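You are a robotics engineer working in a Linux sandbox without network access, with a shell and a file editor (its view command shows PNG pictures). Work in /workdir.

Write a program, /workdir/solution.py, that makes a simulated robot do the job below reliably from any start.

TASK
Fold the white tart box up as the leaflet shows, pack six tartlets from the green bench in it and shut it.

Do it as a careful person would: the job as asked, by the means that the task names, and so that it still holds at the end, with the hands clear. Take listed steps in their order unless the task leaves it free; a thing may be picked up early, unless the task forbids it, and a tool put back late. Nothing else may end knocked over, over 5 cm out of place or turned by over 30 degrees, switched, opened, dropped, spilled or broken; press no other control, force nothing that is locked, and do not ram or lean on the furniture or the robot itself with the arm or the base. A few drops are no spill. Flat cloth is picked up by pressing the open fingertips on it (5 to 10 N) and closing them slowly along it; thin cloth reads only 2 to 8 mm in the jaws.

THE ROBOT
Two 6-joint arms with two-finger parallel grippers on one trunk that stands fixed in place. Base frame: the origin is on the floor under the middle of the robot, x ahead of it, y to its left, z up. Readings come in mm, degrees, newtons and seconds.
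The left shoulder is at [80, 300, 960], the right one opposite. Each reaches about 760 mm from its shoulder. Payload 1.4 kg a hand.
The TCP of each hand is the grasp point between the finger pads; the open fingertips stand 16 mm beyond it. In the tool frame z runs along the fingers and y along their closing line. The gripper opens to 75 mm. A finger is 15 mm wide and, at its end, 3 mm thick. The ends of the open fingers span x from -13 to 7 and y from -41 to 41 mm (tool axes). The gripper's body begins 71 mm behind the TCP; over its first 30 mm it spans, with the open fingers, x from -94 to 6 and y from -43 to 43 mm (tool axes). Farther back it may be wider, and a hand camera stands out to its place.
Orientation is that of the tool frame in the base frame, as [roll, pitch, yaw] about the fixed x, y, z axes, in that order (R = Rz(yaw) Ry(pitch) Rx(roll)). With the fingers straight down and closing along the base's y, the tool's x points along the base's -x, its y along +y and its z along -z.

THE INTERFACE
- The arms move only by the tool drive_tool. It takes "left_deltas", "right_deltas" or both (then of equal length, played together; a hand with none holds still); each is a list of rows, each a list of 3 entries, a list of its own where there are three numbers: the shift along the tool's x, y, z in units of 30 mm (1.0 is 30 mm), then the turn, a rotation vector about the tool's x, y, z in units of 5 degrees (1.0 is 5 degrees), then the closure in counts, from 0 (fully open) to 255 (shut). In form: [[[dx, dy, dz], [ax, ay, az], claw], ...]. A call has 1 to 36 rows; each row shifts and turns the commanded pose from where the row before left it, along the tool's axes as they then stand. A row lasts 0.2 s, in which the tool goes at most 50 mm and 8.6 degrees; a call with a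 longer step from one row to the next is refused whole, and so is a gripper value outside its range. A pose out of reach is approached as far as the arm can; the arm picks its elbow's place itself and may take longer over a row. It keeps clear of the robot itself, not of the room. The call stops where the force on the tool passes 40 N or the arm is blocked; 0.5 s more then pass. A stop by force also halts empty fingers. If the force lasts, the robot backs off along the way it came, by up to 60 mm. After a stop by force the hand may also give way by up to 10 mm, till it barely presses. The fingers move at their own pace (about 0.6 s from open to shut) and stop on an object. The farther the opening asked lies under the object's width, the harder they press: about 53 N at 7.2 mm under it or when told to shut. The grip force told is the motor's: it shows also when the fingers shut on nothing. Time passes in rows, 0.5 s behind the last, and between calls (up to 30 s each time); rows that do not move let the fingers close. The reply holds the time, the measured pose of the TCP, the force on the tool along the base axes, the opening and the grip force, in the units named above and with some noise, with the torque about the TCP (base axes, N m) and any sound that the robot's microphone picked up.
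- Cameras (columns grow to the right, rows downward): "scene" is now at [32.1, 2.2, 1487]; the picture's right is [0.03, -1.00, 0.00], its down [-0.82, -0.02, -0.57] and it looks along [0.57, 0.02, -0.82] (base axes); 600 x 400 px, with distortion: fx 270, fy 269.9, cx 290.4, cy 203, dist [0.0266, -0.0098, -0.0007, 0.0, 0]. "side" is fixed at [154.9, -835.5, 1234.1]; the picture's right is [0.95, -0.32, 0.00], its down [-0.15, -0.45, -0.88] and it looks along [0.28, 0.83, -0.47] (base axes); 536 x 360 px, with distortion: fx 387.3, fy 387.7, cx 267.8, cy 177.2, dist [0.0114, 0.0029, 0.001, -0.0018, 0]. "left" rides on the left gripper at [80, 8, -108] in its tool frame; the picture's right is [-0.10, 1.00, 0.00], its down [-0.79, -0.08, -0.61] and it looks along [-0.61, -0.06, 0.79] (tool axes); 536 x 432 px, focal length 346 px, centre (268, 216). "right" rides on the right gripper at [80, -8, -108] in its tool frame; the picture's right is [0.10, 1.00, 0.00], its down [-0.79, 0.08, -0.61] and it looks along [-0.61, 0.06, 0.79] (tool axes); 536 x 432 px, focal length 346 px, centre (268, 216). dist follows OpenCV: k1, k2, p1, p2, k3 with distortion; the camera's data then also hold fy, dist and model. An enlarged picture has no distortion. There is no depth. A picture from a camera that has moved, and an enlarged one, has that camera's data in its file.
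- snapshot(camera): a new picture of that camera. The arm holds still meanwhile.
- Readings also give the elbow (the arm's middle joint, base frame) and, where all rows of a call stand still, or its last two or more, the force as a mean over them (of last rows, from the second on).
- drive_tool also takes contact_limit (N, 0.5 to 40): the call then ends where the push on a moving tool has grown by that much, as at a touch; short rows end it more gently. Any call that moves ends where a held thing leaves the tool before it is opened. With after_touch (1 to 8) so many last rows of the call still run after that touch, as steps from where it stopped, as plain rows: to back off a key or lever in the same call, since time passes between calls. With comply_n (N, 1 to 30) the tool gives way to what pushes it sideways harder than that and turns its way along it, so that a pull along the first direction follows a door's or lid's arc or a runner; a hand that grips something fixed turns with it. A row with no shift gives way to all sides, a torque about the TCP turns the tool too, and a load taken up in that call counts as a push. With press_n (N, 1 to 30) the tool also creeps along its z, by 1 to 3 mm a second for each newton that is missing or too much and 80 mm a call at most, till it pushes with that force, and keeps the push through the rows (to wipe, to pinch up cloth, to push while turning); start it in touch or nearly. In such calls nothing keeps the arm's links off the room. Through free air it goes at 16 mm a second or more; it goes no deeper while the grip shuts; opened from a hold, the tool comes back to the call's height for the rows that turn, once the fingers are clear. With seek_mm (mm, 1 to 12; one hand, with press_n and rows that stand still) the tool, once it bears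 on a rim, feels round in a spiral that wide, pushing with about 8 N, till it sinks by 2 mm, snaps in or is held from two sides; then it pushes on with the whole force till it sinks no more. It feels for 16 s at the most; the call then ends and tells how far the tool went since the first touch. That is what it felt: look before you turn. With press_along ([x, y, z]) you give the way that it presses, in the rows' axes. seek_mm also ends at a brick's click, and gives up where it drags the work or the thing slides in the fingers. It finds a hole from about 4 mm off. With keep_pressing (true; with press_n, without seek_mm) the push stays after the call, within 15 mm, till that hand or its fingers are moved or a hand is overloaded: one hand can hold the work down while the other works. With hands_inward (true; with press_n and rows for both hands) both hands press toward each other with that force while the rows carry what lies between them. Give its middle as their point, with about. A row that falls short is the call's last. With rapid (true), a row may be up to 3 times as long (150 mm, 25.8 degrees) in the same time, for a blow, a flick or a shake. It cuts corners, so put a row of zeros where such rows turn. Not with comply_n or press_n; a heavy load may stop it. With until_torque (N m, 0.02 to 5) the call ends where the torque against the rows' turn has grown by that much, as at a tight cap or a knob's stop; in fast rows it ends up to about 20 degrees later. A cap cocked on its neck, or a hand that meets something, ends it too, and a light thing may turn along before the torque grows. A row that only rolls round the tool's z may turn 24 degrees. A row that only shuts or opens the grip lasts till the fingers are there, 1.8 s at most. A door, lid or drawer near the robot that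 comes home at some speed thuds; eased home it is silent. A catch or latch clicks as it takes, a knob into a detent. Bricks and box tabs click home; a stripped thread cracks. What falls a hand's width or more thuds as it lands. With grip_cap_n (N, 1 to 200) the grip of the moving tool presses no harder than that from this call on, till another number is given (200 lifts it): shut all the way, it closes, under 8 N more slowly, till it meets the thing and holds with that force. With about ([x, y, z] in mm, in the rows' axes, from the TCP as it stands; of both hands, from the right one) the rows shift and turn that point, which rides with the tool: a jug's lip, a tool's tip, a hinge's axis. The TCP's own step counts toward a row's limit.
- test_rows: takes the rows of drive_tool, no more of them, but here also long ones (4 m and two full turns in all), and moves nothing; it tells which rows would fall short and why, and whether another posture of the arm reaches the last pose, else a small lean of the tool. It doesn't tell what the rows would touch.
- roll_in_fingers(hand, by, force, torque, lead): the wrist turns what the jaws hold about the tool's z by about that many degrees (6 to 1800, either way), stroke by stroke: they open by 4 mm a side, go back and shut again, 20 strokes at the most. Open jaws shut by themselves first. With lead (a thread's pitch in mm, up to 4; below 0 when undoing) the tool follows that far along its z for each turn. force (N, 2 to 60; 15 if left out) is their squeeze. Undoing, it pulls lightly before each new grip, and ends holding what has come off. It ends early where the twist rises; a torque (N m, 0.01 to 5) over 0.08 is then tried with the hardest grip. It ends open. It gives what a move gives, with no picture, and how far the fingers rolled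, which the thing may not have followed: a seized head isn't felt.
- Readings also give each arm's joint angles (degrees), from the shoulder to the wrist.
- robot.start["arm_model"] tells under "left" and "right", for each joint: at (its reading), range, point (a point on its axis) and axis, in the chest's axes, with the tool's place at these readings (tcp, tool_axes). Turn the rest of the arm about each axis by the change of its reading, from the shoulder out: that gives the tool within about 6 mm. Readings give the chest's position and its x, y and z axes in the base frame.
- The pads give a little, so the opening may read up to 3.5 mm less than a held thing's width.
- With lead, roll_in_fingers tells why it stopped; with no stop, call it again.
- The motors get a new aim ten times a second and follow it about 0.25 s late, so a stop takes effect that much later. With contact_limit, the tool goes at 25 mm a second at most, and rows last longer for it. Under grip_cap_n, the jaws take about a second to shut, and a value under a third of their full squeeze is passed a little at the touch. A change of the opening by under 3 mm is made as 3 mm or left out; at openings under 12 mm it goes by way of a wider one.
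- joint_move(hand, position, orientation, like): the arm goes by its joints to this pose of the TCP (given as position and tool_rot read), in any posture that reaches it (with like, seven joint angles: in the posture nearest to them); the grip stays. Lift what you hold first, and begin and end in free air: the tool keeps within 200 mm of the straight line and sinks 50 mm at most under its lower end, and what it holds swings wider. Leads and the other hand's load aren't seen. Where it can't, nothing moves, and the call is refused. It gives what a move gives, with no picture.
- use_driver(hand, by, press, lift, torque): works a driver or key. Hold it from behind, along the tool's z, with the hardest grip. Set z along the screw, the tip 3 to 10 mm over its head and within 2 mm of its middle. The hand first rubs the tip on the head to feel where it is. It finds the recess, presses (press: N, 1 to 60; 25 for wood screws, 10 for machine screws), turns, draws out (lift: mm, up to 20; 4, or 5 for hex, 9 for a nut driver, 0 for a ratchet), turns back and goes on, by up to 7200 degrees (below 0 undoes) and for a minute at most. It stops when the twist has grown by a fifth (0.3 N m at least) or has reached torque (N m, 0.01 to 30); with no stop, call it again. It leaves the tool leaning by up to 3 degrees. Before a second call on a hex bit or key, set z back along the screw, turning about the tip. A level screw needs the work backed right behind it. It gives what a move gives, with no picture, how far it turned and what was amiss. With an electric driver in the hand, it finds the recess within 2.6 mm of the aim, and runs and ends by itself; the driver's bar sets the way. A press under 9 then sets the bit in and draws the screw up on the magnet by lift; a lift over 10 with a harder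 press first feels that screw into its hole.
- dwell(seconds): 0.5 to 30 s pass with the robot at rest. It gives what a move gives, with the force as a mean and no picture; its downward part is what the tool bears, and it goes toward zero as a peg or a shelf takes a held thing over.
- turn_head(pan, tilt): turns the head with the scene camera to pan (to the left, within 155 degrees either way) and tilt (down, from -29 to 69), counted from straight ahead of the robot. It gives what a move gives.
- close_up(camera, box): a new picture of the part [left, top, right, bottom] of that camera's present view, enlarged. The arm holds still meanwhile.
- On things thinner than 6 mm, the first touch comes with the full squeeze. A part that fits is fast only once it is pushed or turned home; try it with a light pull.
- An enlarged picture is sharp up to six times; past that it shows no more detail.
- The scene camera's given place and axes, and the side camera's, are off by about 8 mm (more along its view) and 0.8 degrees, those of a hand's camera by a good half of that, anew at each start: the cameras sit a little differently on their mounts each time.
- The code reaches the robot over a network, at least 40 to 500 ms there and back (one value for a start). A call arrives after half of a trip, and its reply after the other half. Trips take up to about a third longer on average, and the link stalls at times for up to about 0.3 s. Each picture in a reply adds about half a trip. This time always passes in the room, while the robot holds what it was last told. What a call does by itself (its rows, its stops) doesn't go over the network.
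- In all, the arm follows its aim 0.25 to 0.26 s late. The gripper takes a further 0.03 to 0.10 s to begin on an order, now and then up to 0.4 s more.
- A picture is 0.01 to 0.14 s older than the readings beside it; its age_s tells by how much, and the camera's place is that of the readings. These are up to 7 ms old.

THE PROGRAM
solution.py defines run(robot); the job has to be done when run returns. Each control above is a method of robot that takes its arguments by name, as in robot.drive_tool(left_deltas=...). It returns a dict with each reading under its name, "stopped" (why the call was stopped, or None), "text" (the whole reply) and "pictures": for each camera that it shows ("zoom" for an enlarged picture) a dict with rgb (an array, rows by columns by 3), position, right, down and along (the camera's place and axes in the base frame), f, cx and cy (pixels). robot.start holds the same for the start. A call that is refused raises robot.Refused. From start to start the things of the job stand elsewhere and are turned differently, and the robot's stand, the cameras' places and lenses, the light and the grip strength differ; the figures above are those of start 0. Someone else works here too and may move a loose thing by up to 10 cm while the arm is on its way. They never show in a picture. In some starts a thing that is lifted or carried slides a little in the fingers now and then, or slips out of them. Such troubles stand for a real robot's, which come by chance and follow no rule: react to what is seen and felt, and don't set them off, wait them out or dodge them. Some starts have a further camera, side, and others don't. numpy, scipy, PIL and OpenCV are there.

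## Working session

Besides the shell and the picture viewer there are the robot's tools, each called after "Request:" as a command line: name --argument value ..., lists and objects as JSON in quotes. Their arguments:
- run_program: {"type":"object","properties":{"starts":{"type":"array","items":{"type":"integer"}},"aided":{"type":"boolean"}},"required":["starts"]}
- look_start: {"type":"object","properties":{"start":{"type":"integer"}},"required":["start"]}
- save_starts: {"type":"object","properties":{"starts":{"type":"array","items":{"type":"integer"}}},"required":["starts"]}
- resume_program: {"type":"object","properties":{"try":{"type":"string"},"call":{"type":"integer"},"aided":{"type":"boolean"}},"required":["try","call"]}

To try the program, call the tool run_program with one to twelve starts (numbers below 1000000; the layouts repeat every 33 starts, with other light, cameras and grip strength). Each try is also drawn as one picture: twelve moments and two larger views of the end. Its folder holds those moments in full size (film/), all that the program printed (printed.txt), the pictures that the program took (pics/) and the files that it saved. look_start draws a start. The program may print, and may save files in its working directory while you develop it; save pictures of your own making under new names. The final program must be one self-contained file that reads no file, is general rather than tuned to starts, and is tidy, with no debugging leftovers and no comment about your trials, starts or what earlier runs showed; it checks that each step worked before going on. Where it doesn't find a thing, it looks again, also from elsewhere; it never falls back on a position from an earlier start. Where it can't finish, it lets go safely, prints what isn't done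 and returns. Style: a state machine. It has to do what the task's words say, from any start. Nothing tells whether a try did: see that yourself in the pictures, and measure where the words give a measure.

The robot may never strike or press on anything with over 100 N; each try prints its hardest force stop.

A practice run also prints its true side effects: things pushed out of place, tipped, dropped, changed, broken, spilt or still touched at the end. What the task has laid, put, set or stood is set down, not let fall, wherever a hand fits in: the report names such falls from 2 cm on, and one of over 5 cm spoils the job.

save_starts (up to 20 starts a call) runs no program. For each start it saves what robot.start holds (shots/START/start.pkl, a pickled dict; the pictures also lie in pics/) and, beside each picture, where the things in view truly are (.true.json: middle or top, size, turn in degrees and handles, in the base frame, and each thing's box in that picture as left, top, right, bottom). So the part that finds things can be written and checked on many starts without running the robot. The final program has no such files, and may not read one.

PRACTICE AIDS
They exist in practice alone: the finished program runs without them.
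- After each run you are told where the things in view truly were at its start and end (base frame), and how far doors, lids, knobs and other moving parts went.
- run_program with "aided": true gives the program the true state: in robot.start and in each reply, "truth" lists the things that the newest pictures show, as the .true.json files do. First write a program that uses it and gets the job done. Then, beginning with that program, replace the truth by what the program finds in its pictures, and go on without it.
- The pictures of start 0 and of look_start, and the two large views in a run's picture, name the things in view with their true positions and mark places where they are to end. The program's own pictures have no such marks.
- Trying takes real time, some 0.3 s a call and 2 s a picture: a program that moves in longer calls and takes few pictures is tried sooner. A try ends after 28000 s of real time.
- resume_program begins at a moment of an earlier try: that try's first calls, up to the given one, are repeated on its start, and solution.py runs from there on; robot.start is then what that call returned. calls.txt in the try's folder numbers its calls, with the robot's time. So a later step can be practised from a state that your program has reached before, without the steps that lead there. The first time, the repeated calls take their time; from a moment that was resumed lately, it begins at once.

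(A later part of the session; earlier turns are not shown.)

```bash
cd /workdir; cat src/a_geom.py src/b_box.py
```

```text
import cv2
import numpy as np
from scipy.ndimage import median_filter, minimum_filter1d
from scipy.optimize import least_squares
from scipy.spatial.distance import cdist
from scipy.spatial.transform import Rotation

# ------------------------------------------------------------------ poses (mm, degrees)

UP = np.array([0., 0., 1.])


def unit(v):
    v = np.asarray(v, float)
    return v / np.sqrt(v @ v)


def cross(a, b):
    return np.array([a[1] * b[2] - a[2] * b[1], a[2] * b[0] - a[0] * b[2], a[0] * b[1] - a[1] * b[0]])


def cos(deg):
    return np.cos(np.radians(deg))


def sin(deg):
    return np.sin(np.radians(deg))


def bearing(v):
    return np.degrees(np.arctan2(v[1], v[0]))


def heading(deg):
    return np.array([cos(deg), sin(deg), 0.])


def wrap(deg):
    return (deg + 180) % 360 - 180


def from_rotvec(v):
    return cv2.Rodrigues(np.radians(np.array(v, float)))[0]


def rotvec(R):
    return np.degrees(Rotation.from_matrix(R).as_rotvec())


def turn(axis, deg):
    return from_rotvec(unit(axis) * deg)


def frame(z, x):
    z = unit(z)
    x = unit(np.asarray(x, float) - z * (z @ np.asarray(x, float)))
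    return np.array([x, cross(z, x), z]).T


def pose(point, R):
    T = np.eye(4)
    T[:3, :3] = R
    T[:3, 3] = point
    return T


def shift(x=0., y=0., z=0.):
    return pose([x, y, z], np.eye(3))


def spin(axis, deg):
    return pose([0, 0, 0], turn(axis, deg))


def invert(T):
    return pose(-T[:3, :3].T @ T[:3, 3], T[:3, :3].T)


def apply(T, points):
    return np.asarray(points, float) @ T[:3, :3].T + T[:3, 3]


def apart(A, B):
    """Distance and angle between two poses."""
    return np.linalg.norm(B[:3, 3] - A[:3, 3]), np.degrees(np.arccos(np.clip((np.sum(A[:3, :3] * B[:3, :3]) - 1) / 2, -1, 1)))


def blend(A, B, t):
    return pose(A[:3, 3] + t * (B[:3, 3] - A[:3, 3]), A[:3, :3] @ from_rotvec(t * rotvec(A[:3, :3].T @ B[:3, :3])))


# ------------------------------------------------------------------ the arms as their motors read them

SIGN = {'left': 1, 'right': -1}
LOWER = np.array([-148., -88, 25, -88, 2, -118])
UPPER = np.array([173., 118, 175, 88, 178, 118])
WRIST = np.array([-44., 0., -166.3])
UPPER_ARM, FOREARM, FOREARM_KINK, WRIST_LINK = 264., 252.2, 13.75, 74.
TIP = 16.


def arm_base(hand):
    return np.array([60., 300. * SIGN[hand], 960.])


def wrist_axes(sign, out, pitch, yaw):
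    along = sin(pitch) * out + cos(pitch) * UP
    normal = sin(pitch) * UP - cos(pitch) * out
    return along, normal, turn(sign * normal, yaw - 90) @ frame(along, -normal)


def linkage(hand, q):
    """The tool's pose, and a point on each joint's axis with that axis."""
    sign = SIGN[hand]
    out = heading(-sign * q[0])
    side = cross(UP, out)
    along, normal, R = wrist_axes(sign, out, q[1] + q[2] + q[3], q[4])
    R = R @ turn(UP, -sign * q[5])
    base = arm_base(hand)
    shoulder = base + 20 * out
    elbow = shoulder + UPPER_ARM * (sin(q[1]) * out + cos(q[1]) * UP)
    slope = q[1] + q[2] - FOREARM_KINK
    wrist = elbow + FOREARM * (sin(slope) * out + cos(slope) * UP)
    centre = wrist + WRIST_LINK * along
    return (pose(centre - R @ WRIST, R), np.array([base, shoulder, elbow, wrist, centre, centre]),
            np.array([-sign * UP, side, side, side, sign * normal, -sign * R[:, 2]]))


def forward(hand, q):
    return linkage(hand, q)[0]


def inverse(hand, T):
    """Joint angles for a pose; out of reach, the elbow's angle comes out negative."""
    sign, R = SIGN[hand], T[:3, :3]
    centre = apply(T, WRIST) - arm_base(hand)
    azimuth = bearing(centre)
    out = heading(azimuth)
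    pitch = bearing([R[2, 2], R[:, 2] @ out]) % 360
    yaw = 90 + sign * np.degrees(np.arcsin(np.clip(R[:, 2] @ cross(UP, out), -1, 1)))
    along, _, unrolled = wrist_axes(sign, out, pitch, yaw)
    roll = -sign * bearing(unrolled.T @ R[:, 0])
    span = centre - 20 * out - WRIST_LINK * along
    length, slope = np.linalg.norm(span), bearing([span[2], span @ out])
    if length > UPPER_ARM + FOREARM:
        return np.array([-sign * azimuth, slope, UPPER_ARM + FOREARM - length, 0, yaw, roll])
    bend = np.degrees(np.arccos(max((length ** 2 - UPPER_ARM ** 2 - FOREARM ** 2) / (2 * UPPER_ARM * FOREARM), -1)))
    lift = slope - bearing([UPPER_ARM + FOREARM * cos(bend), FOREARM * sin(bend)])
    return np.array([-sign * azimuth, lift, bend + FOREARM_KINK, pitch - lift - bend - FOREARM_KINK, yaw, roll])


def read_pose(reading, hand):
    return pose(reading[hand + '_position'], Rotation.from_euler('xyz', reading[hand + '_tool_rot'], degrees=True).as_matrix())


# ------------------------------------------------------------------ the box

BENCH = 750.
CARD = 2.75


def mirrored(half):
    return half + [(-x, y) for x, y in half[::-1]]


def one_side(tag, s):
    def flip(points):
        return [(s * x, y) for x, y in points]
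    return {
        tag + ' side': ('floor', (s * 103.5, 0), (s, 0), flip([(103.5, -76.2), (152.1, -76.2), (152.1, 76), (103.5, 76)])),
        tag + ' front ear': (tag + ' side', (s * 103.5, -76.2), (0, -1),
                             flip([(106.5, -76.2), (106.5, -134.7), (140.3, -134.7), (150.2, -114.6), (150.2, -76.2)])),
        tag + ' back ear': (tag + ' side', (s * 103.5, 76), (0, 1),
                            flip([(106.5, 76), (150.2, 76), (150.2, 111.8), (140.2, 131.9), (106.5, 131.9)])),
        tag + ' wing': ('lid', (s * 100, 200), (s, 0),
                        flip([(100, 134), (104.2, 135), (111.6, 137.5), (122.7, 149), (131.7, 162.8), (139.7, 178.7),
                              (139.7, 252.3), (100, 268)])),
    }


# The flat blank: x toward the robot, y toward the lid, the origin under the middle of the floor.
# name: (the panel it hangs on, a point of the crease, the way from the crease into the panel, outline)
PANELS = {
    'floor': (None, (0, 0), (1, 0), mirrored([(103.5, -79), (103.5, 79)])),
    'front wall': ('floor', (0, -79), (0, -1), mirrored([(105, -128.6), (105, -79)])),
    'wall top': ('front wall', (0, -128.6), (0, -1), mirrored([(101, -134.6), (101, -128.6)])),
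    'inner wall': ('wall top', (0, -134.6), (0, -1),
                   mirrored([(39.5, -180.7), (41.5, -183.7), (72, -183.7), (73.5, -180.7), (97.9, -180.7), (101, -134.6)])),
    'back wall': ('floor', (0, 79), (0, 1), mirrored([(103.5, 79), (103.5, 128.6)])),
    'lid': ('back wall', (0, 128.6), (0, 1), mirrored([(100, 128.6), (100, 275.9)])),
    'flap': ('lid', (0, 275.9), (0, 1), mirrored([(93.8, 275.9), (82.6, 315)])),
    **one_side('near', 1), **one_side('far', -1),
}

# A crease's frame on the flat blank: x points into the panel, y along the crease, z off the inner face.
CREASES = {name: pose([*point, CARD / 2], frame(UP, [*way, 0])) for name, (_, point, way, _) in PANELS.items()}
OUTLINES = {name: np.array([(x, y, CARD / 2) for x, y in panel[3]]) for name, panel in PANELS.items()}
WIDTHS = {name: apply(invert(CREASES[name]), OUTLINES[name])[:, 0].max() for name in PANELS}


def hanging_on(name):
    """A panel and all that moves with it."""
    return [name] + [other for child, panel in PANELS.items() if panel[0] == name for other in hanging_on(child)]


def scatter(name, spacing=14):
    """Points all over a panel of the flat blank."""
    outline = OUTLINES[name]
    rim = [np.linspace(a, b, int(np.linalg.norm(b - a) / spacing) + 1, endpoint=False)
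           for a, b in zip(outline, np.roll(outline, -1, 0))]
    (x0, y0, _), (x1, y1, _) = outline.min(0), outline.max(0)
    inside = [(x, y, CARD / 2) for x in np.arange(x0, x1, spacing) for y in np.arange(y0, y1, spacing)
              if cv2.pointPolygonTest(outline[:, :2].astype(np.float32), (x, y), True) > spacing / 2]
    return np.vstack(rim + inside)


SCATTER = {name: scatter(name) for name in PANELS}


class Box:
    """Where the blank lies and how far each of its creases is folded."""

    def __init__(self, place, angles=None):
        self.place = place
        self.angles = {**dict.fromkeys(PANELS, 0.), **(angles or {})}
        self.motions = {'floor': place}

    def bent(self, angles):
        return Box(self.place, {**self.angles, **angles})

    def moved(self, place):
        return Box(place, self.angles)

    def crease(self, name):
        return self.panel(PANELS[name][0]) @ CREASES[name]

    def panel(self, name):
        """The motion that takes a panel from the flat blank to where it is."""
        if name not in self.motions:
            self.motions[name] = self.crease(name) @ spin([0, -1, 0], self.angles[name]) @ invert(CREASES[name])
        return self.motions[name]

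    def points(self, spared=()):
        return np.vstack([apply(self.panel(name), SCATTER[name]) for name in PANELS if name not in spared])


def lying(x, y, yaw):
    return pose([x, y, BENCH], turn(UP, yaw))


def levelled(place):
    return lying(*place[:2, 3], bearing(place[:, 0]))


def sprung(angle):
    """Where a crease comes to rest that was folded this far."""
    return max(0.6 * (angle - 14), 0)
```

```bash
cd /workdir; cat src/d_rig.py
```

```text
# ------------------------------------------------------------------ moving the arms

OPEN = 75.
STIFFNESS = np.radians([80, 80, 80, 10, 10, 10])
FRICTION = {'left': [.35, .3, .45, 1.25, 1.15, .85], 'right': [.46, .3, .45, 1.35, .98, 1.02]}
LOAD_FRICTION = np.array([0, 3.4, 2.4, 0, 0, 0]) / 1000
SAG = np.array([0, -.09, -.3, .03, -.05, 0])
DECK = np.array([162., 430., 895.])
WRIST_BALLS = [(68, 76, 35), (76, 27, 37), (0, 0, 54)]
FOREARM_BALLS = [(70, -45, 32), (85, 0, 28), (120, -45, 40), (170, -50, 60)]
CELL = 4.
PLAN_X, PLAN_Y = np.arange(120, 900, CELL), np.arange(-800, 560, CELL)
FENCE_LEAN = .5


class Setback(Exception):
    """A step did not go as planned."""


def hand_hull(width):
    """Corner points of the hand behind its fingertips; the last eight are the camera's."""
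    finger = [(6, 26, -55), (6, 26, -71), (-97, 26, -71), (-97, 8, -58), (-56, 12, -40), (-56, 0, -40)]
    points = [(x, side * (width / 2 + y), z) for side in (1, -1) for x, y, z in finger]
    points += [(x, y, z) for x in (-94, 6) for y in (-43, 43) for z in (-71, -101)]
    points += [(-44 + 31 * cos(a), 31 * sin(a), z) for a in range(0, 360, 45) for z in (-135, -200)]
    points += [(80 + x, y, -108 + z) for x in (-18, 18) for y in (-24, 24) for z in (-18, 18)]
    return np.array(points, float)


def hand_balls(width):
    """Balls (x, y, z, radius) that cover the hand."""
    finger = [(-2, 2, 8, 9), (-6, 3, -10, 13), (-14, 3, -30, 19), (-30, 3, -48, 22), (-59, 0, -73, 33)]
    body = [(-25, 0, -86, 38), (-67, 0, -88, 43), (-42, 0, -130, 31), (-42, 0, -169, 28), (35, 0, -122, 14), (85, 0, -114, 24)]
    return np.array([(x, side * (width / 2 + y), z, r) for side in (1, -1) for x, y, z, r in finger] + body, float)


def gap_between(a, b):
    return (cdist(a[:, :3], b[:, :3]) - a[:, 3, None] - b[:, 3]).min()


def best(candidates, score, what):
    """The candidate with the highest score; a score of None rules one out."""
    scored = [(value, i) for i, candidate in enumerate(candidates) if (value := score(candidate)) is not None]
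    if not scored:
        raise Setback(f'no pose of the hand will do for {what}')
    return candidates[max(scored)[1]]


def fingertips(point, x, z=(0, 0, -1)):
    """The tool's pose with the middle of its fingertips at this point."""
    return pose(point, frame(z, x)) @ shift(z=-TIP)


class Arm:
    """One arm: where its tool truly is, and the commands that make up for its soft, rubbing joints."""

    def __init__(self, hand, reading):
        self.hand = hand
        self.offsets = np.zeros(6)
        self.mount = np.eye(4)
        self.fence = np.full(len(PLAN_Y), PLAN_X[-1])
        self.way_down, self.adrift = None, True
        self.width = reading[hand + '_grip_width']
        self.read(reading)
        self.anchor(read_pose(reading, hand))

    def read(self, reading):
        self.joints = inverse(self.hand, read_pose(reading, self.hand))
        self.opening = reading[self.hand + '_grip_width']
        self.force = np.array(reading[self.hand + '_ft_force'])

    def anchor(self, command):
        """Starts afresh from a commanded pose that is known."""
        self.command = command
        self.goal = self.joints.copy()
        self.way = np.clip((inverse(self.hand, command) - self.joints - SAG) / self.band(self.joints), -1, 1)
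        self.push = np.zeros(3)

    def place(self, q):
        return self.mount @ forward(self.hand, q + self.offsets)

    def solve(self, T):
        return inverse(self.hand, invert(self.mount) @ T) - self.offsets

    @property
    def pose(self):
        return self.place(self.joints)

    @property
    def aim(self):
        return self.place(self.goal)

    def band(self, q):
        """How far each joint trails its command."""
        T, points, axes = linkage(self.hand, q)
        lever = apply(T, [-30, 0, -110]) - points
        return FRICTION[self.hand] + LOAD_FRICTION * np.abs(lever[:, 1] * axes[:, 0] - lever[:, 0] * axes[:, 1])

    def lead(self, T, push):
        """The command under which the tool moves on to T and pushes with this force at its fingertips."""
        q = self.solve(T)
        if min((q - LOWER).min(), (UPPER - q).min()) < 0.5:
            raise Setback('a pose is out of reach')
        self.way = np.clip(self.way + (q - self.goal) / .15, -1, 1)
        self.goal, self.push = q, push
        return forward(self.hand, np.clip(q + SAG + self.band(q) * self.way + self.give(q) @ push, LOWER - 15 * (LOWER == 25), UPPER))

    def give(self, q):
        """How far each joint gives per newton on the fingertips."""
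        tool, points, axes = linkage(self.hand, q)
        return np.cross(axes, apply(tool, [0, 0, TIP]) - points) / 1000 / STIFFNESS[:, None]

    def lag(self):
        """The further push that would bring the tool to its aim."""
        return np.linalg.lstsq(self.give(self.goal), self.goal - self.joints, rcond=None)[0]

    def cover(self, q, width):
        """Balls that cover the arm at these joint angles, as the motors reckon it."""
        T, (_, shoulder, elbow, wrist, centre, _), axes = linkage(self.hand, q)
        hand = hand_balls(width)
        hand[:, :3] = apply(T, hand[:, :3])
        links = [[*(wrist + a * unit(end - wrist) + b * cross(unit(end - wrist), axes[3])), radius]
                 for end, balls in ((centre, WRIST_BALLS), (elbow, FOREARM_BALLS)) for a, b, radius in balls]
        return np.vstack([hand, links, np.c_[np.linspace(elbow, shoulder, 4), np.full(4, 50.)]])

    def balls(self, T, width):
        """Balls that cover the arm where it truly is."""
        balls = self.cover(self.solve(T) + self.offsets, width)
        return np.c_[apply(self.mount, balls[:, :3]), balls[:, 3]]

    def sweep(self, poses, width):
        return np.vstack([self.cover(self.solve(T), width) for T in poses])

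    def room(self, T, width, rival=None, things=None):
        """A rough margin (degrees, or some mm) of a pose to the joints' limits, the robot, the room, the other arm and things."""
        q = self.solve(T)
        room = min((q - LOWER).min(), (UPPER - q).min())
        if room < 0:
            return room
        corners = hand_hull(width)
        hull, deck = apply(T, corners), (np.abs(apply(forward(self.hand, q), corners)) - DECK).max(1).min()
        fence = np.interp(hull[:, 1], PLAN_Y, self.fence) + FENCE_LEAN * (hull[:, 2] - BENCH) - hull[:, 0]
        room = min(room, deck / 2 + 3, (hull[:, 2].min() - BENCH - CARD) / 2 + 2, fence.min() / 4)
        if rival is not None and room >= 0:
            room = min(room, gap_between(self.cover(q, width), rival) / 3)
        if things is not None and len(things) and room >= 0:
            room = min(room, gap_between(self.balls(T, width), things) / 3)
        return room


class Rig:
    """The robot's two arms."""

    def __init__(self, robot):
        self.robot = robot
        self.reading = robot.start
        self.clicks = 0
        self.left, self.right = Arm('left', robot.start), Arm('right', robot.start)

    def other(self, arm):
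        """Balls that cover the other arm."""
        other = self.left if arm is self.right else self.right
        return other.cover(other.goal, other.width)

    def take(self, reading):
        self.reading = reading
        self.clicks += sum(line.count('click') for line in reading['text'].splitlines() if line.startswith('heard'))
        self.left.read(reading)
        self.right.read(reading)

    def send(self, arm, commands, yielding=False, **options):
        """Drives through (commanded pose, opening) pairs."""
        steps = [(arm.command, 0)]
        for T, width in commands:
            start = steps[-1][0]
            distance, angle = apart(start, T)
            count = int(max(distance / 48, angle / 8.3)) + 1
            steps += [(blend(start, T, (i + 1) / count), width) for i in range(count)]
        for first in range(0, len(steps) - 1, 36):
            part = steps[first:first + 37]
            rows = []
            for (A, _), (B, width) in zip(part, part[1:]):
                step = invert(A) @ B
                rows.append([(step[:3, 3] / 30).tolist(), (rotvec(step[:3, :3]) / 5).tolist(),
                             float(np.clip(255 * (1 - width / OPEN), 0, 255))])
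            self.take(self.robot.drive_tool(**{arm.hand + '_deltas': rows}, **options))
            arm.command = part[-1][0]
            trouble = self.reading['stopped'] or ('out of reach' in self.reading['text'] and 'a row fell short')
            if trouble:
                goal, push = arm.goal, arm.push
                arm.anchor(read_pose(self.reading, arm.hand))
                arm.adrift = True
                if not (yielding and 'held thing left' in trouble):
                    raise Setback(trouble)
                arm.goal, arm.push = goal, push

    def move(self, arm, path, width=None, push=None, step=25, twist=6, rest=1, **options):
        """Takes the tool along true poses; an item of the path may also be (pose, opening) or (pose, opening, push)."""
        if width is not None:
            arm.width = width
        last = (arm.aim, arm.width, arm.push)
        points = []
        for item in path if isinstance(path, list) else [path]:
            T, opening, force = (*item, None)[:3] if isinstance(item, tuple) else (item, None, None)
            opening = last[1] if opening is None else opening
            force = np.array(force if force is not None else last[2] if push is None else push, float)
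            distance, angle = apart(last[0], T)
            count = int(max(distance / step, angle / twist, np.linalg.norm(force - last[2]) / 3) - 1e-6) + 1
            points += [(blend(last[0], T, t), last[1] + t * (opening - last[1]), last[2] + t * (force - last[2]))
                       for t in np.arange(1, count + 1) / count]
            last = (T, opening, force)
        before = (arm.goal, arm.way, arm.push)
        try:
            commands = [(arm.lead(T, force), opening) for T, opening, force in points]
        except Setback:
            arm.goal, arm.way, arm.push = before
            raise
        arm.width = last[1]
        self.send(arm, commands + commands[-1:] * rest, **options)

    def track(self, arm, path, most, **options):
        """Follows a path under a load, item by item, pushing as hard as the lag shows to be needed, up to most."""
        for item in path:
            push = arm.push + .8 * arm.lag()
            self.move(arm, [item], push=push * min(1, most / max(np.linalg.norm(push), 1e-6)), **options)

    def jump(self, arm, T):
        """Goes by the joints to a pose in free air, which also makes the commanded pose known again."""
        q = arm.solve(T)
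        command = forward(arm.hand, q)
        self.take(self.robot.joint_move(
            hand=arm.hand, position=command[:3, 3].tolist(), like=np.insert(q, 2, 0).tolist(),
            orientation=Rotation.from_matrix(command[:3, :3]).as_euler('xyz', degrees=True).tolist()))
        arm.anchor(command)
        arm.adrift = False

    def settle(self, arm, tries=2):
        """Works off what is left of the joints' lag in free air."""
        for _ in range(tries):
            error = arm.goal - arm.joints
            if np.abs(error / [1, 1, 1, 2, 2, 3]).max() < .12:
                return
            q = inverse(arm.hand, arm.command)
            onward = (error * arm.way > 0) & (np.abs(arm.way) > .9)
            back = ~onward & (np.abs(error) > .08)
            arm.way = np.where(back, np.sign(error), arm.way)
            q = np.where(back, arm.goal + SAG + .85 * arm.band(arm.goal) * arm.way, q + onward * error)
            T = forward(arm.hand, np.clip(q, LOWER - 15 * (LOWER == 25), UPPER))
            self.send(arm, [(blend(arm.command, T, .5), arm.width), (T, arm.width), (T, arm.width)])

    def route(self, arm, corners):
        """Poses on the way through these, going evenly by the joints."""
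        poses = []
        for A, B in zip(corners, corners[1:]):
            distance, angle = apart(A, B)
            count = int(max(distance / 32, angle / 6.5)) + 1
            poses += [arm.place(q) for q in np.linspace(arm.solve(A), arm.solve(B), count + 1)[1:]]
        return poses

    def detours(self, arm, start, goal):
        """Corners of ways from start to goal: straight, over the top, then ever more roundabout."""
        for here, there in (0, 0), (40, 0), (0, 40), (40, 40), (90, 40), (40, 90), (90, 90), (150, 150):
            yield [shift(z=here) @ start] * (here > 0) + [shift(z=there) @ goal] * (there > 0) + [goal]
        dice = np.random.default_rng(0)
        for spread in np.linspace(.3, 1.5, 300):
            first, last = (shift(*dice.normal(0, 25 * spread, 2), dice.uniform(0, 90)) @ T @ shift(z=-dice.uniform(0, 50))
                           for T in (start, goal))
            middle = (arm.solve(start) + arm.solve(goal)) / 2 + dice.normal([0, -12, 0, 0, 0, 0], spread * np.array([20, 12, 15, 25, 25, 25]))
            yield [first, arm.place(np.clip(middle, LOWER + 5, UPPER - 5)), last, goal]

    def travel(self, arm, T, width, things):
        """Goes through free air to T, clear of the other arm and of things (balls)."""
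        other, start, widest = self.other(arm), arm.aim, max(width, arm.width)
        ends = [(E, arm.room(E, widest, other), gap_between(arm.balls(E, widest), things)) for E in (start, T)]

        def clear(P):
            slack = [(room + apart(P, E)[0] / 20 - 1, gap + apart(P, E)[0] / 8 - 4) for E, room, gap in ends]
            room, gap = np.min(slack + [(4, 10)], axis=0)
            return arm.room(P, widest, other) >= max(room, .6) and gap_between(arm.balls(P, widest), things) >= gap

        for corners in self.detours(arm, start, T):
            if all(clear(C) for C in corners):
                poses = self.route(arm, [start] + corners)
                if all(clear(P) for P in poses):
                    return self.move(arm, poses, width=width, push=(0, 0, 0), step=45, twist=8, rest=0, grip_cap_n=200)
        raise Setback('there is no clear way for the hand')
```

```bash
cd /workdir; cat src/c_eyes.py src/e_sight.py
```

```text
# ------------------------------------------------------------------ seeing the box

NAMES = list(PANELS)
CARRIES = np.array([[other in hanging_on(name) for other in NAMES] for name in NAMES])
CHART_CORNER = np.array([-170, -200])


def draw_chart():
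    """The flat blank at a millimetre a cell; each cell holds the number of its panel, or -1."""
    chart = np.full((530, 340), -1, np.int16)
    for index, name in enumerate(NAMES):
        cv2.fillPoly(chart, [np.round((OUTLINES[name][:, :2] - CHART_CORNER) * 8).astype(np.int32)], index, shift=3)
    return chart


CHART = draw_chart()


def panel_at(points):
    cells = np.clip(points[..., :2] - CHART_CORNER + .5, 0, np.array(CHART.shape[::-1]) - 1).astype(int)
    return CHART[cells[..., 1], cells[..., 0]]


def rim_marks(spacing=8):
    """Points round each panel: the panel, the point, the way along the rim, the way out, and the panel across a crease."""
    marks = []
    for index, name in enumerate(NAMES):
        outline = OUTLINES[name]
        for a, b in zip(outline, np.roll(outline, -1, 0)):
            length, along = np.linalg.norm(b - a), unit(b - a)
            out = cross(along, UP) * np.sign(cv2.contourArea(outline[:, :2].astype(np.float32), True))
            count = round((length - 4) / spacing)
            for t in np.arange(count) + .5:
                point = a + along * (2 + t * (length - 4) / count)
                other = panel_at(point + 2 * out)
                joined = other >= 0 and (PANELS[name][0] == NAMES[other] or PANELS[NAMES[other]][0] == name)
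                marks.append((index, point, along, out, other if joined else -1))
    return [np.array(column) for column in zip(*marks)]


RIM_PANEL, RIM_POINT, RIM_ALONG, RIM_OUT, RIM_JOINED = rim_marks()


def camera_pose(picture):
    return pose(picture['position'], frame(picture['along'], picture['right']))


def sample(image, uv):
    uv = np.asarray(uv, np.float32)
    flat = uv.reshape(-1, uv.shape[-2], 2)
    return cv2.remap(image, flat, None, cv2.INTER_LINEAR).reshape(uv.shape[:-1] + image.shape[2:])


def nudged(T, step):
    """A pose shifted and turned about its own origin, both along the base's axes."""
    return pose(T[:3, 3] + step[:3], from_rotvec(step[3:6]) @ T[:3, :3])


def offset(A, B):
    """The step that nudges A onto B."""
    return np.r_[B[:3, 3] - A[:3, 3], rotvec(B[:3, :3] @ A[:3, :3].T)]


class Lens:
    """Where a camera stands and how it maps points to pixels."""

    def __init__(self, picture, camera):
        self.camera, self.f, self.centre = camera, picture['f'], np.array([picture['cx'], picture['cy']])
        self.size = np.array(picture['rgb'].shape[1::-1])

    def project(self, points):
        local = (points - self.camera[:3, 3]) @ self.camera[:3, :3]
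        return self.centre + self.f * local[..., :2] / np.maximum(local[..., 2:], 1)


class View(Lens):
    """A picture without distortion."""

    def __init__(self, picture, camera):
        super().__init__(picture, camera)
        colour = cv2.GaussianBlur(picture['rgb'].astype(np.float32), (0, 0), .9) + 8
        light = colour.min(2)
        self.colour = np.log(colour)
        self.slope = np.dstack(np.gradient(light)[::-1]) / cv2.blur(cv2.dilate(light, np.ones((11, 11))), (5, 5))[..., None]
        self.open = np.zeros(light.shape, np.float32)
        self.open[4:-4, 4:-4] = 1

    def plan(self, xs, ys, height):
        """How green, how red and how light a level grid of points is, and whether each is in sight."""
        uv = self.project(np.stack(np.meshgrid(xs, ys, height, indexing='ij'), -1)[:, :, 0])
        red, green, blue = sample(self.colour, uv).transpose(2, 0, 1)
        return green - (red + blue) / 2, red - green, green, sample(self.open, uv) > .5

    def hide(self, balls):
        for *middle, radius in balls:
            depth = (middle - self.camera[:3, 3]) @ self.camera[:3, 2]
            if depth > radius:
                cv2.circle(self.open, self.project(np.array(middle)).astype(int).tolist(), int(self.f * (radius + 7) / depth), 0, -1)

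    def rims(self, box):
        """The points of the box's rims that this camera sees, and how each of them should look."""
        motions = np.array([box.panel(name) for name in NAMES])
        turns, places, eye = motions[:, :3, :3], motions[:, :3, 3], self.camera[:3, 3]
        points, along, out = (np.einsum('nij,nj->ni', turns[RIM_PANEL], v) for v in (RIM_POINT, RIM_ALONG, RIM_OUT))
        points, normal = points + places[RIM_PANEL], turns[RIM_PANEL, :, 2]
        back = eye - points
        back /= np.linalg.norm(back, axis=1)[:, None]
        across = np.cross(along, back)
        length = np.linalg.norm(across, axis=1)
        across *= (np.sign((across * out).sum(1) + 1e-9) / length)[:, None]
        face = normal * np.sign((normal * back).sum(1))[:, None] * CARD / 2
        eyes = np.einsum('pji,pj->pi', turns, eye - places)

        def pierced(targets):
            """How far before the targets their lines of sight pass through each panel; -inf where they miss it."""
            rays = (targets - eye) @ turns
            part = (CARD / 2 - eyes[:, 2:]) / (rays[..., 2] + 1e-9)
            hit = panel_at(eyes[:, None] + rays * part[..., None]) == np.arange(len(NAMES))[:, None]
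            hit[RIM_PANEL, np.arange(len(targets))] = False
            return np.where(hit, (1 - part) * np.linalg.norm(targets - eye, axis=1), -np.inf).max(0)

        beside = pierced(points + 4 * across)
        cut, backed = RIM_JOINED < 0, beside > -np.inf
        folded = (normal * turns[RIM_JOINED, :, 2]).sum(1) < cos(30)
        seen = (pierced(points + face - across) < 2.5) & (cut | folded) & ((beside < 4) | ~cut)
        edge_on = (out * back).sum(1) > .4
        kinds = [(seen & ~backed, 1, 1, 1.), (seen & backed & cut & edge_on, 1, 1, .8), (seen & backed & cut & edge_on, -1, -1, .8),
                 (seen & backed & cut & ~edge_on, 1, 0, .6), (seen & backed & ~cut, 1, 0, .25)]
        index = np.concatenate([np.flatnonzero(kind[0]) for kind in kinds])
        side, darkening, weight = np.repeat([kind[1:] for kind in kinds], [kind[0].sum() for kind in kinds], axis=0).T
        points = points[index] + face[index] * side[:, None]
        uv = self.project(points)
        way = self.project(points + along[index]) - uv
        way = np.c_[way[:, 1], -way[:, 0]] / np.linalg.norm(way, axis=1)[:, None]
        way *= np.sign(((self.project(points + across[index]) - uv) * way).sum(1))[:, None]
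        return dict(panel=RIM_PANEL[index], points=points, uv=uv, way=way, darkening=darkening, weight=weight * length[index])

    def contrast(self, rims, steps):
        """How well, from 0 to 1, the picture shows each rim point so many pixels farther out."""
        spots = rims['uv'][:, None] + rims['way'][:, None] * np.asarray(steps)[:, None]
        fall = -(sample(self.slope, spots) * rims['way'][:, None]).sum(2)
        sign = rims['darkening'][:, None]
        fall = np.maximum(np.where(sign == 0, np.abs(fall), sign * fall), 0)
        return fall / (fall + np.where(sign == 0, .022, .04)) * sample(self.open, spots)

    def agreement(self, box, slack=2):
        """How much of the box the picture bears out, and how much of it should show."""
        rims = self.rims(box)
        weight = rims['weight'] * sample(self.open, rims['uv'])
        return weight @ (self.contrast(rims, np.arange(-slack, slack + 1)).max(1) - .35), weight.sum()

    def shifted(self, box, reach):
        """The best agreement that a shift of the box over the bench gives, and the box so shifted."""
        rims = {key: value[::2] for key, value in self.rims(box).items()}
        angle, wide = np.degrees(np.arctan2(rims['way'][:, 1], rims['way'][:, 0])), np.ones((5, 5), np.uint8)
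        steps = np.arange(-reach, reach + 1, min(4, 3.5 * np.linalg.norm(box.place[:3, 3] - self.camera[:3, 3]) / self.f + .8))
        moves = np.stack(np.meshgrid(steps, steps, 0.), -1).reshape(-1, 3)
        total = np.zeros(len(moves))
        for sector in range(0, 360, 30):
            chosen = (np.abs(wrap(angle - sector)) <= 15) & (rims['darkening'] > 0)
            if chosen.any():
                fall = cv2.dilate(np.maximum(self.slope @ -heading(sector)[:2].astype(np.float32), 0), wide)
                votes = (fall / (fall + .04) - .35) * self.open
                total += sample(votes, self.project(rims['points'][chosen] + moves[:, None])) @ rims['weight'][chosen]
        return total.max(), box.moved(shift(*moves[total.argmax()]) @ box.place)

    def fit(self, box, expected, spread, ranges=(8, 6, 4, 3, 2, 2)):
        """Draws the box onto the picture's edges. spread: how far the six of its place and each angle may be from the expected."""
        for reach in ranges:
            rims = self.rims(box)
            steps = np.arange(-reach - 1, reach + 1.1, .5)
            contrast = self.contrast(rims, steps)
            peaks = (contrast[:, 1:-1] >= contrast[:, :-2]) & (contrast[:, 1:-1] > contrast[:, 2:])
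            at = (peaks * contrast[:, 1:-1] * (1 - .3 * (steps[1:-1] / (reach + 1)) ** 2)).argmax(1)
            before, peak, after = (contrast[np.arange(len(at)), at + i] for i in range(3))
            miss = steps[at + 1] + np.clip((before - after) / np.minimum(before - 2 * peak + after, -1e-6), -1, 1) / 4
            trust = rims['weight'] * np.clip(peak - .3, 0, .5) * peaks.any(1) * (contrast[:, 1:-1].max(1) > 0)
            points = rims['points']
            ways = [np.tile(axis, (len(points), 1)) for axis in np.eye(3)]
            ways += [np.radians(np.cross(axis, points - box.place[:3, 3])) for axis in np.eye(3)]
            for index, name in enumerate(NAMES[1:], 1):
                crease = box.crease(name)
                ways.append(np.radians(np.cross(points - crease[:3, 3], crease[:3, 1])) * CARRIES[index, rims['panel'], None])
            slopes = ((self.project(points + np.array(ways)) - rims['uv']) * rims['way']).sum(2).T
            astray = np.r_[offset(box.place, expected.place), [expected.angles[name] - box.angles[name] for name in NAMES[1:]]]
            step = np.zeros(len(spread))
            for softness in reach, reach / 2, reach / 3, reach / 3:
                weights = trust / (1 + ((miss - slopes @ step) / softness) ** 2) / (reach / 2) ** 2
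                doubt = np.linalg.inv(slopes.T * weights @ slopes + np.diag(spread ** -2.))
                step = doubt @ (slopes.T * weights @ miss + astray / spread ** 2)
            box = Box(nudged(box.place, step), {name: box.angles[name] + more for name, more in zip(NAMES[1:], step[6:])})
        return box, doubt
# ------------------------------------------------------------------ finding things

TART_RADIUS, TART_HEIGHT = 24.5, 19.
FLAT = np.r_[60, 60, 60, 8, 8, 8, np.full(len(NAMES) - 1, .01)]
# How far, in mm and degrees, the robot may be from its drawings: the scene camera, and an arm's joints, foot and camera.
SCENE_SPREAD = np.array([6, 6, 9, .6, .6, .6])
ARM_SPREAD = np.array([1, 1, 1, 2.5, 2.5, 2.5, 5, 5, 5, .5, .5, .5, 4, 4, 4, .5, .5, .5])
TRUNK_SAG = np.array([0, 0, 0, 0, -.8, 0])


def small_move(step):
    return nudged(np.eye(4), step)


def mounting(hand, step):
    return nudged(shift(*arm_base(hand)), step + TRUNK_SAG) @ shift(*-arm_base(hand))


def in_hand_view(uv):
    """Which pixels of a hand's camera the shut fingers leave free."""
    u, v = uv[..., 0], uv[..., 1]
    return (u > 0) & (u < 536) & (v > 0) & (v < 335) & (np.abs(u - 268) > np.minimum((v - 148) * .74, 130))


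def green_level(greenness, seen):
    """The greenness that parts the bench from all else."""
    return np.percentile(greenness[seen], 93) - .11


def blank_in(view):
    """The flat blank, roughly, from its outline against the bench."""
    greenness, _, light, seen = view.plan(PLAN_X, PLAN_Y, BENCH)
    green = greenness > green_level(greenness, seen)
    white = ~green & (light > np.median(light[green & seen]) - .1)
    image = np.pad(np.where(white, 1, -1) * seen, 60).astype(np.float32)
    found = []
    for yaw in range(0, 360, 3):
        inside = np.zeros((181, 181), np.uint8)
        for outline in OUTLINES.values():
            cv2.fillPoly(inside, [np.round((outline @ turn(UP, yaw).T)[:, 1::-1] / CELL + 90).astype(np.int32)], 1)
        band = cv2.dilate(inside, np.ones((9, 9))) - inside
        template = (inside / inside.sum() - band / band.sum()).astype(np.float32)
        _, score, _, (j, i) = cv2.minMaxLoc(cv2.matchTemplate(image, template, cv2.TM_CCORR))
        found.append((score, PLAN_X[0] + (i + 30) * CELL, PLAN_Y[0] + (j + 30) * CELL, yaw))
    return Box(lying(*max(found)[1:]))


def tartlets_in(view, xs, ys):
    """The middles (x, y) of the red fillings over a grid."""
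    cell = xs[1] - xs[0]
    _, redness, _, seen = view.plan(xs, ys, BENCH + TART_HEIGHT)
    red = cv2.morphologyEx((seen & (redness > np.median(redness[seen]) + .85)).astype(np.uint8), cv2.MORPH_CLOSE, np.ones((round(7 / cell),) * 2))
    _, _, stats, middles = cv2.connectedComponentsWithStats(red)
    return [np.array([xs[0] + i * cell, ys[0] + j * cell]) for (*_, wide, tall, area), (j, i) in zip(stats[1:], middles[1:])
            if area * cell ** 2 > 380 and max(wide, tall) * cell < 52]


class Sight(Rig):
    """Keeps track of the box (self.box), the tartlets and the bench."""

    def __init__(self, robot):
        super().__init__(robot)
        self.eyes = {hand: invert(read_pose(robot.start, hand)) @ camera_pose(robot.start['pictures'][hand]) for hand in SIGN}
        self.eye_errors = dict.fromkeys(('scene', *SIGN), np.eye(4))
        self.box = self.before = self.head = None
        self.unsure, self.tartlets = (), []

    def tartlet_balls(self, tartlets=None):
        return np.array([[*spot, BENCH + 4, TART_RADIUS + 2] for spot in (self.tartlets if tartlets is None else tartlets)]).reshape(-1, 4)

    def things(self):
        card = np.vstack([box.points() for box in (self.box, self.before) if box] + [[0, 0, BENCH]])
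        return np.vstack([np.c_[card, np.full(len(card), 2.)], self.tartlet_balls()])

    def reach(self, arm, T, width):
        self.travel(arm, T, width, self.things())

    def park(self, arm):
        """Takes a hand out of the scene camera's way."""
        T = pose([250, 480 * SIGN[arm.hand], 1020], frame(-UP, [-1, -.5 * SIGN[arm.hand], 0]))
        if apart(arm.aim, T)[0] > 30:
            self.reach(arm, T, arm.width)
        if arm.adrift:
            self.jump(arm, T)

    def enlarge(self, points, margin):
        """A close-up by the scene camera of these points and what is round them."""
        uv = self.head.project(np.vstack([points + [x, y, 0] for x in (-margin, margin) for y in (-margin, margin)]))
        box = np.r_[np.maximum(uv.min(0), 0), np.minimum(uv.max(0), self.head.size)]
        picture = self.robot.close_up(camera='scene', box=box.tolist())['pictures']['zoom']
        view = View(picture, camera_pose(picture) @ self.eye_errors['scene'])
        for arm in self.left, self.right:
            view.hide(arm.balls(arm.pose, arm.opening))
        return view

    def overview(self):
        return self.enlarge(np.array([[x, y, BENCH] for x in (240, 780) for y in (-650, 400)]), 20)

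    def flat_fit(self, view, box, reach, turns):
        """The flat blank as a camera sees it, how doubtful that is, and how well it agrees."""
        _, box = max((view.shifted(box.moved(box.place @ spin(UP, yaw)), reach) for yaw in turns), key=lambda found: found[0])
        box, doubt = view.fit(box, box, FLAT, (12, 8, 6, 4, 3, 2, 2))
        agreed, shown = view.agreement(box)
        return box, doubt[:6, :6], agreed / (shown + 10)

    def find_blank(self, pan, tilt):
        for arm in self.right, self.left:
            self.park(arm)
        self.take(self.robot.turn_head(pan=pan, tilt=tilt))
        picture = self.robot.snapshot(camera='scene')['pictures']['scene']
        self.head = Lens(picture, camera_pose(picture))
        rough = blank_in(self.overview())
        view = self.enlarge(rough.points(), 35)
        box, doubt, agreement = self.flat_fit(view, rough, 24, (-3, 0, 3))
        log('blank', rough.place[:2, 3], bearing(rough.place[:, 0]), offset(rough.place, box.place), agreement * 100)
        if agreement < .3:
            raise Setback('the flat box is not to be seen')
        self.box = Box(levelled(box.place))
        self.sightings = [('scene', view.camera @ invert(self.eye_errors['scene']), view.camera, box.place, doubt)]
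        self.adjust()
        self.chart_bench()

    def adjust(self):
        """Finds the blank's place and the errors of the cameras and the arms that best explain all sightings of the blank."""
        start, spread = self.box.place, np.r_[100, 100, 30, SCENE_SPREAD, ARM_SPREAD, ARM_SPREAD]

        def unpack(x):
            return nudged(start, np.r_[x[:2], 0, 0, 0, x[2]]), small_move(x[3:9]), {'left': x[9:27], 'right': x[27:]}

        def misses(x):
            place, scene, arms = unpack(x)
            rows = []
            for (name, read, assumed, seen, _), scale in zip(self.sightings, scales):
                camera = read @ scene if name == 'scene' else (
                    mounting(name, arms[name][6:12]) @ forward(name, read + arms[name][:6]) @ self.eyes[name] @ small_move(arms[name][12:]))
                miss = scale @ offset(seen, assumed @ invert(camera) @ place)
                rows.append(miss / (1 + miss @ miss / 40) ** .4)
            return np.concatenate(rows + [x / spread])

        play = np.diag([.8, .8, .8, .15, .15, .15]) ** 2
        scales = [np.linalg.inv(np.linalg.cholesky(doubt + play / (25 if name == 'scene' else 1))) for name, *_, doubt in self.sightings]
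        result = least_squares(misses, np.zeros(len(spread)), x_scale=spread, ftol=1e-4)
        place, self.eye_errors['scene'], arms = unpack(result.x)
        self.box = Box(place)
        for arm in self.left, self.right:
            errors = arms[arm.hand]
            arm.offsets, arm.mount, self.eye_errors[arm.hand] = errors[:6], mounting(arm.hand, errors[6:12]), small_move(errors[12:])
        self.result = result

    def chart_bench(self):
        """Maps the green bench: its free top, its near edge, and the fence that the leaflet and the wall make behind it."""
        view = self.overview()
        greenness, _, _, seen = view.plan(PLAN_X, PLAN_Y, BENCH)
        green = cv2.medianBlur((seen & (greenness > green_level(greenness, seen))).astype(np.uint8), 3)
        top = green.copy()
        for outline in OUTLINES.values():
            cells = np.round((apply(self.box.place, outline)[:, 1::-1] - [PLAN_Y[0], PLAN_X[0]]) / CELL).astype(np.int32)
            cv2.polylines(cv2.fillPoly(top, [cells], 1), [cells], True, 1, 3)
        spots = tartlets_in(view, np.arange(180, 800, 2.), np.arange(-400, 500, 2.))
        for x, y in spots:
            cv2.circle(top, [round((y - PLAN_Y[0]) / CELL), round((x - PLAN_X[0]) / CELL)], round(42 / CELL), 1, -1)
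        _, parts = cv2.connectedComponents(cv2.morphologyEx(top, cv2.MORPH_CLOSE, np.ones((3, 3))))
        top = parts == parts[tuple(np.round((self.box.place[:2, 3] - [PLAN_X[0], PLAN_Y[0]]) / CELL).astype(int))]
        columns = top.sum(0) * CELL > 150
        self.edge = np.median(PLAN_X[top.argmax(0)][columns]) + 8
        self.bench = top & (PLAN_X > self.edge)[:, None]
        backs = np.where(columns & (PLAN_Y > -600), PLAN_X[len(PLAN_X) - 1 - top[::-1].argmax(0)], PLAN_X[-1])
        self.left.fence = self.right.fence = minimum_filter1d(median_filter(backs, 15), 9)
        self.find_tartlets()

    def on_bench(self, spot, margin):
        i, j = np.round((spot - [PLAN_X[0], PLAN_Y[0]]) / CELL).astype(int)
        cells = round(margin / CELL)
        return min(i, j) >= cells and self.bench[i - cells:i + cells + 1, j - cells:j + cells + 1].all()

    def find_tartlets(self):
        xs, ys = np.arange(self.edge, 800, 1.5), np.arange(-350, PLAN_Y[self.bench.any(0)].max(), 1.5)
        view = self.enlarge(np.array([[x, y, BENCH] for x in xs[[0, -1]] for y in ys[[0, -1]]]), 10)
        self.tartlets = [spot for spot in tartlets_in(view, xs, ys) if self.on_bench(spot, 0)]

    def hand_view(self, arm):
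        """A picture by a hand's camera, and the joints' readings that go with it."""
        picture = self.robot.snapshot(camera=arm.hand)['pictures'][arm.hand]
        q = inverse(arm.hand, camera_pose(picture) @ invert(self.eyes[arm.hand]))
        return View(picture, arm.place(q) @ self.eyes[arm.hand] @ self.eye_errors[arm.hand]), q

    def viewpoints(self, arm, count, seed):
        """Poses, as unlike each other as may be, from which a hand's camera sees much of the flat blank."""
        dice, eye, other = np.random.default_rng(seed), self.eyes[arm.hand], self.other(arm)
        lens, rim = Lens(self.robot.start['pictures'][arm.hand], eye), apply(self.box.place, RIM_POINT[RIM_JOINED < 0][::4])
        found = []
        for _ in range(6000):
            R = from_rotvec([*dice.normal(0, 30, 2), 0]) @ frame(-UP, heading(dice.uniform(0, 360)))
            target = apply(self.box.place, [dice.uniform(-60, 60), dice.uniform(-120, 220), 0])
            T = pose(target - R @ (eye[:3, 3] + dice.uniform(240, 420) * unit([-.45, 0, .89])), R)
            if T[2, 3] > BENCH + 70 and (R @ eye[:3, 2])[2] < -.6 and in_hand_view(lens.project(apply(invert(T), rim))).mean() > .5:
                if arm.room(T, 0, other) > 8 and arm.solve(T)[1] > -25 and apply(T, hand_hull(0))[:, 1].min() > -620:
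                    found.append(arm.solve(T))
        chosen = found[:1]
        while len(chosen) < min(count, len(found)):
            chosen.append(found[cdist(found, chosen, w=[2, 2, 1, 1, 1, .4], metric='euclidean').min(1).argmax()])
        return [arm.place(q) for q in sorted(chosen, key=lambda q: q[5])]

    def calibrate(self, seed):
        """Lets each hand look at the blank from many sides, to learn where the hand truly is."""
        for arm in self.right, self.left:
            good = 0
            for T in self.viewpoints(arm, 11, seed):
                try:
                    self.reach(arm, T, 0)
                except Setback:
                    continue
                self.take(self.robot.dwell(seconds=.6))
                view, q = self.hand_view(arm)
                view.open *= in_hand_view(np.stack(np.meshgrid(*map(np.arange, view.size)), -1))
                box, doubt, agreement = self.flat_fit(view, self.box, 20 if good > 2 else 56, (-2, 0, 2) if good > 2 else range(-6, 7, 2))
                log(' view', arm.hand, offset(self.box.place, box.place), agreement * 100)
                if agreement > .3:
                    good += 1
                    self.sightings.append((arm.hand, q, view.camera, box.place, doubt))
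                    if good < 5:
                        self.adjust()
            self.park(arm)
            if good < 6:
                raise Setback(f'the {arm.hand} camera did not see the box often enough')
        self.adjust()
        box, _, agreement = self.flat_fit(self.enlarge(self.box.points(), 35), self.box, 24, (0,))
        if agreement < .3 or apart(self.box.place, box.place)[0] > 4:
            raise Setback('the box was moved while the hands looked at it')
        self.chart_bench()

    def expect(self, box, *unsure):
        """Notes what the box should be like after the coming move, and which of its angles are then to be measured."""
        self.before, self.box, self.unsure = self.before or self.box, box, tuple(dict.fromkeys(self.unsure + unsure))

    def match(self, view, guess, reach, turns, lifted):
        spread = np.r_[15, 15, (10, 5, 5) if lifted else (.7, .15, .15), 4, [12 if name in self.unsure else 2 for name in NAMES[1:]]]
        _, box = max((view.shifted(guess.moved(guess.place @ spin(UP, yaw)), reach) for yaw in turns), key=lambda found: found[0])
        for ranges in (8, 6, 4), (5, 4, 3, 2, 2):
            for name in self.unsure:
                ends = [state.angles[name] for state in (self.before, self.box)]
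                trials = [box.bent({name: angle}) for angle in np.arange(max(min(ends) - 15, -12), max(ends) + 22, 2.5)]
                box = max(trials, key=lambda trial: view.agreement(trial)[0] - abs(trial.angles[name] - guess.angles[name]) / 60)
            settled = guess.bent({name: box.angles[name] for name in self.unsure})
            box, _ = view.fit(box, settled.moved(guess.place if lifted else levelled(box.place)), spread, ranges)
        return (*view.agreement(box), box if lifted else box.moved(levelled(box.place)))

    def look(self, lifted=False):
        """Finds the box and its angles anew: first near where it should be, then farther off."""
        guesses = [box for box in (self.box, self.before) if box]
        for reach, turns in (28, (-4, 0, 4)), (132, range(-40, 41, 4)):
            view = self.enlarge(np.vstack([box.points() for box in guesses]), reach + 10)
            agreed, shown, box = max((self.match(view, guess, reach, turns, lifted) for guess in guesses), key=lambda found: found[0])
            self.report(view, box, agreed, shown, lifted)
            if agreed > .24 * (shown + 10):
                self.box, self.before, self.unsure = box, None, ()
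                return
        raise Setback('the box cannot be made out')

    def confirm(self):
        """Makes sure, with a hand about to touch it, that the box still is where it was seen."""
        view = self.enlarge(self.box.points(), 30)
        agreed, shown = view.agreement(self.box, 4)
        log(' confirm', agreed, shown)
        if agreed < .15 * (shown - 15):
            raise Setback('the box is not where it was')
```

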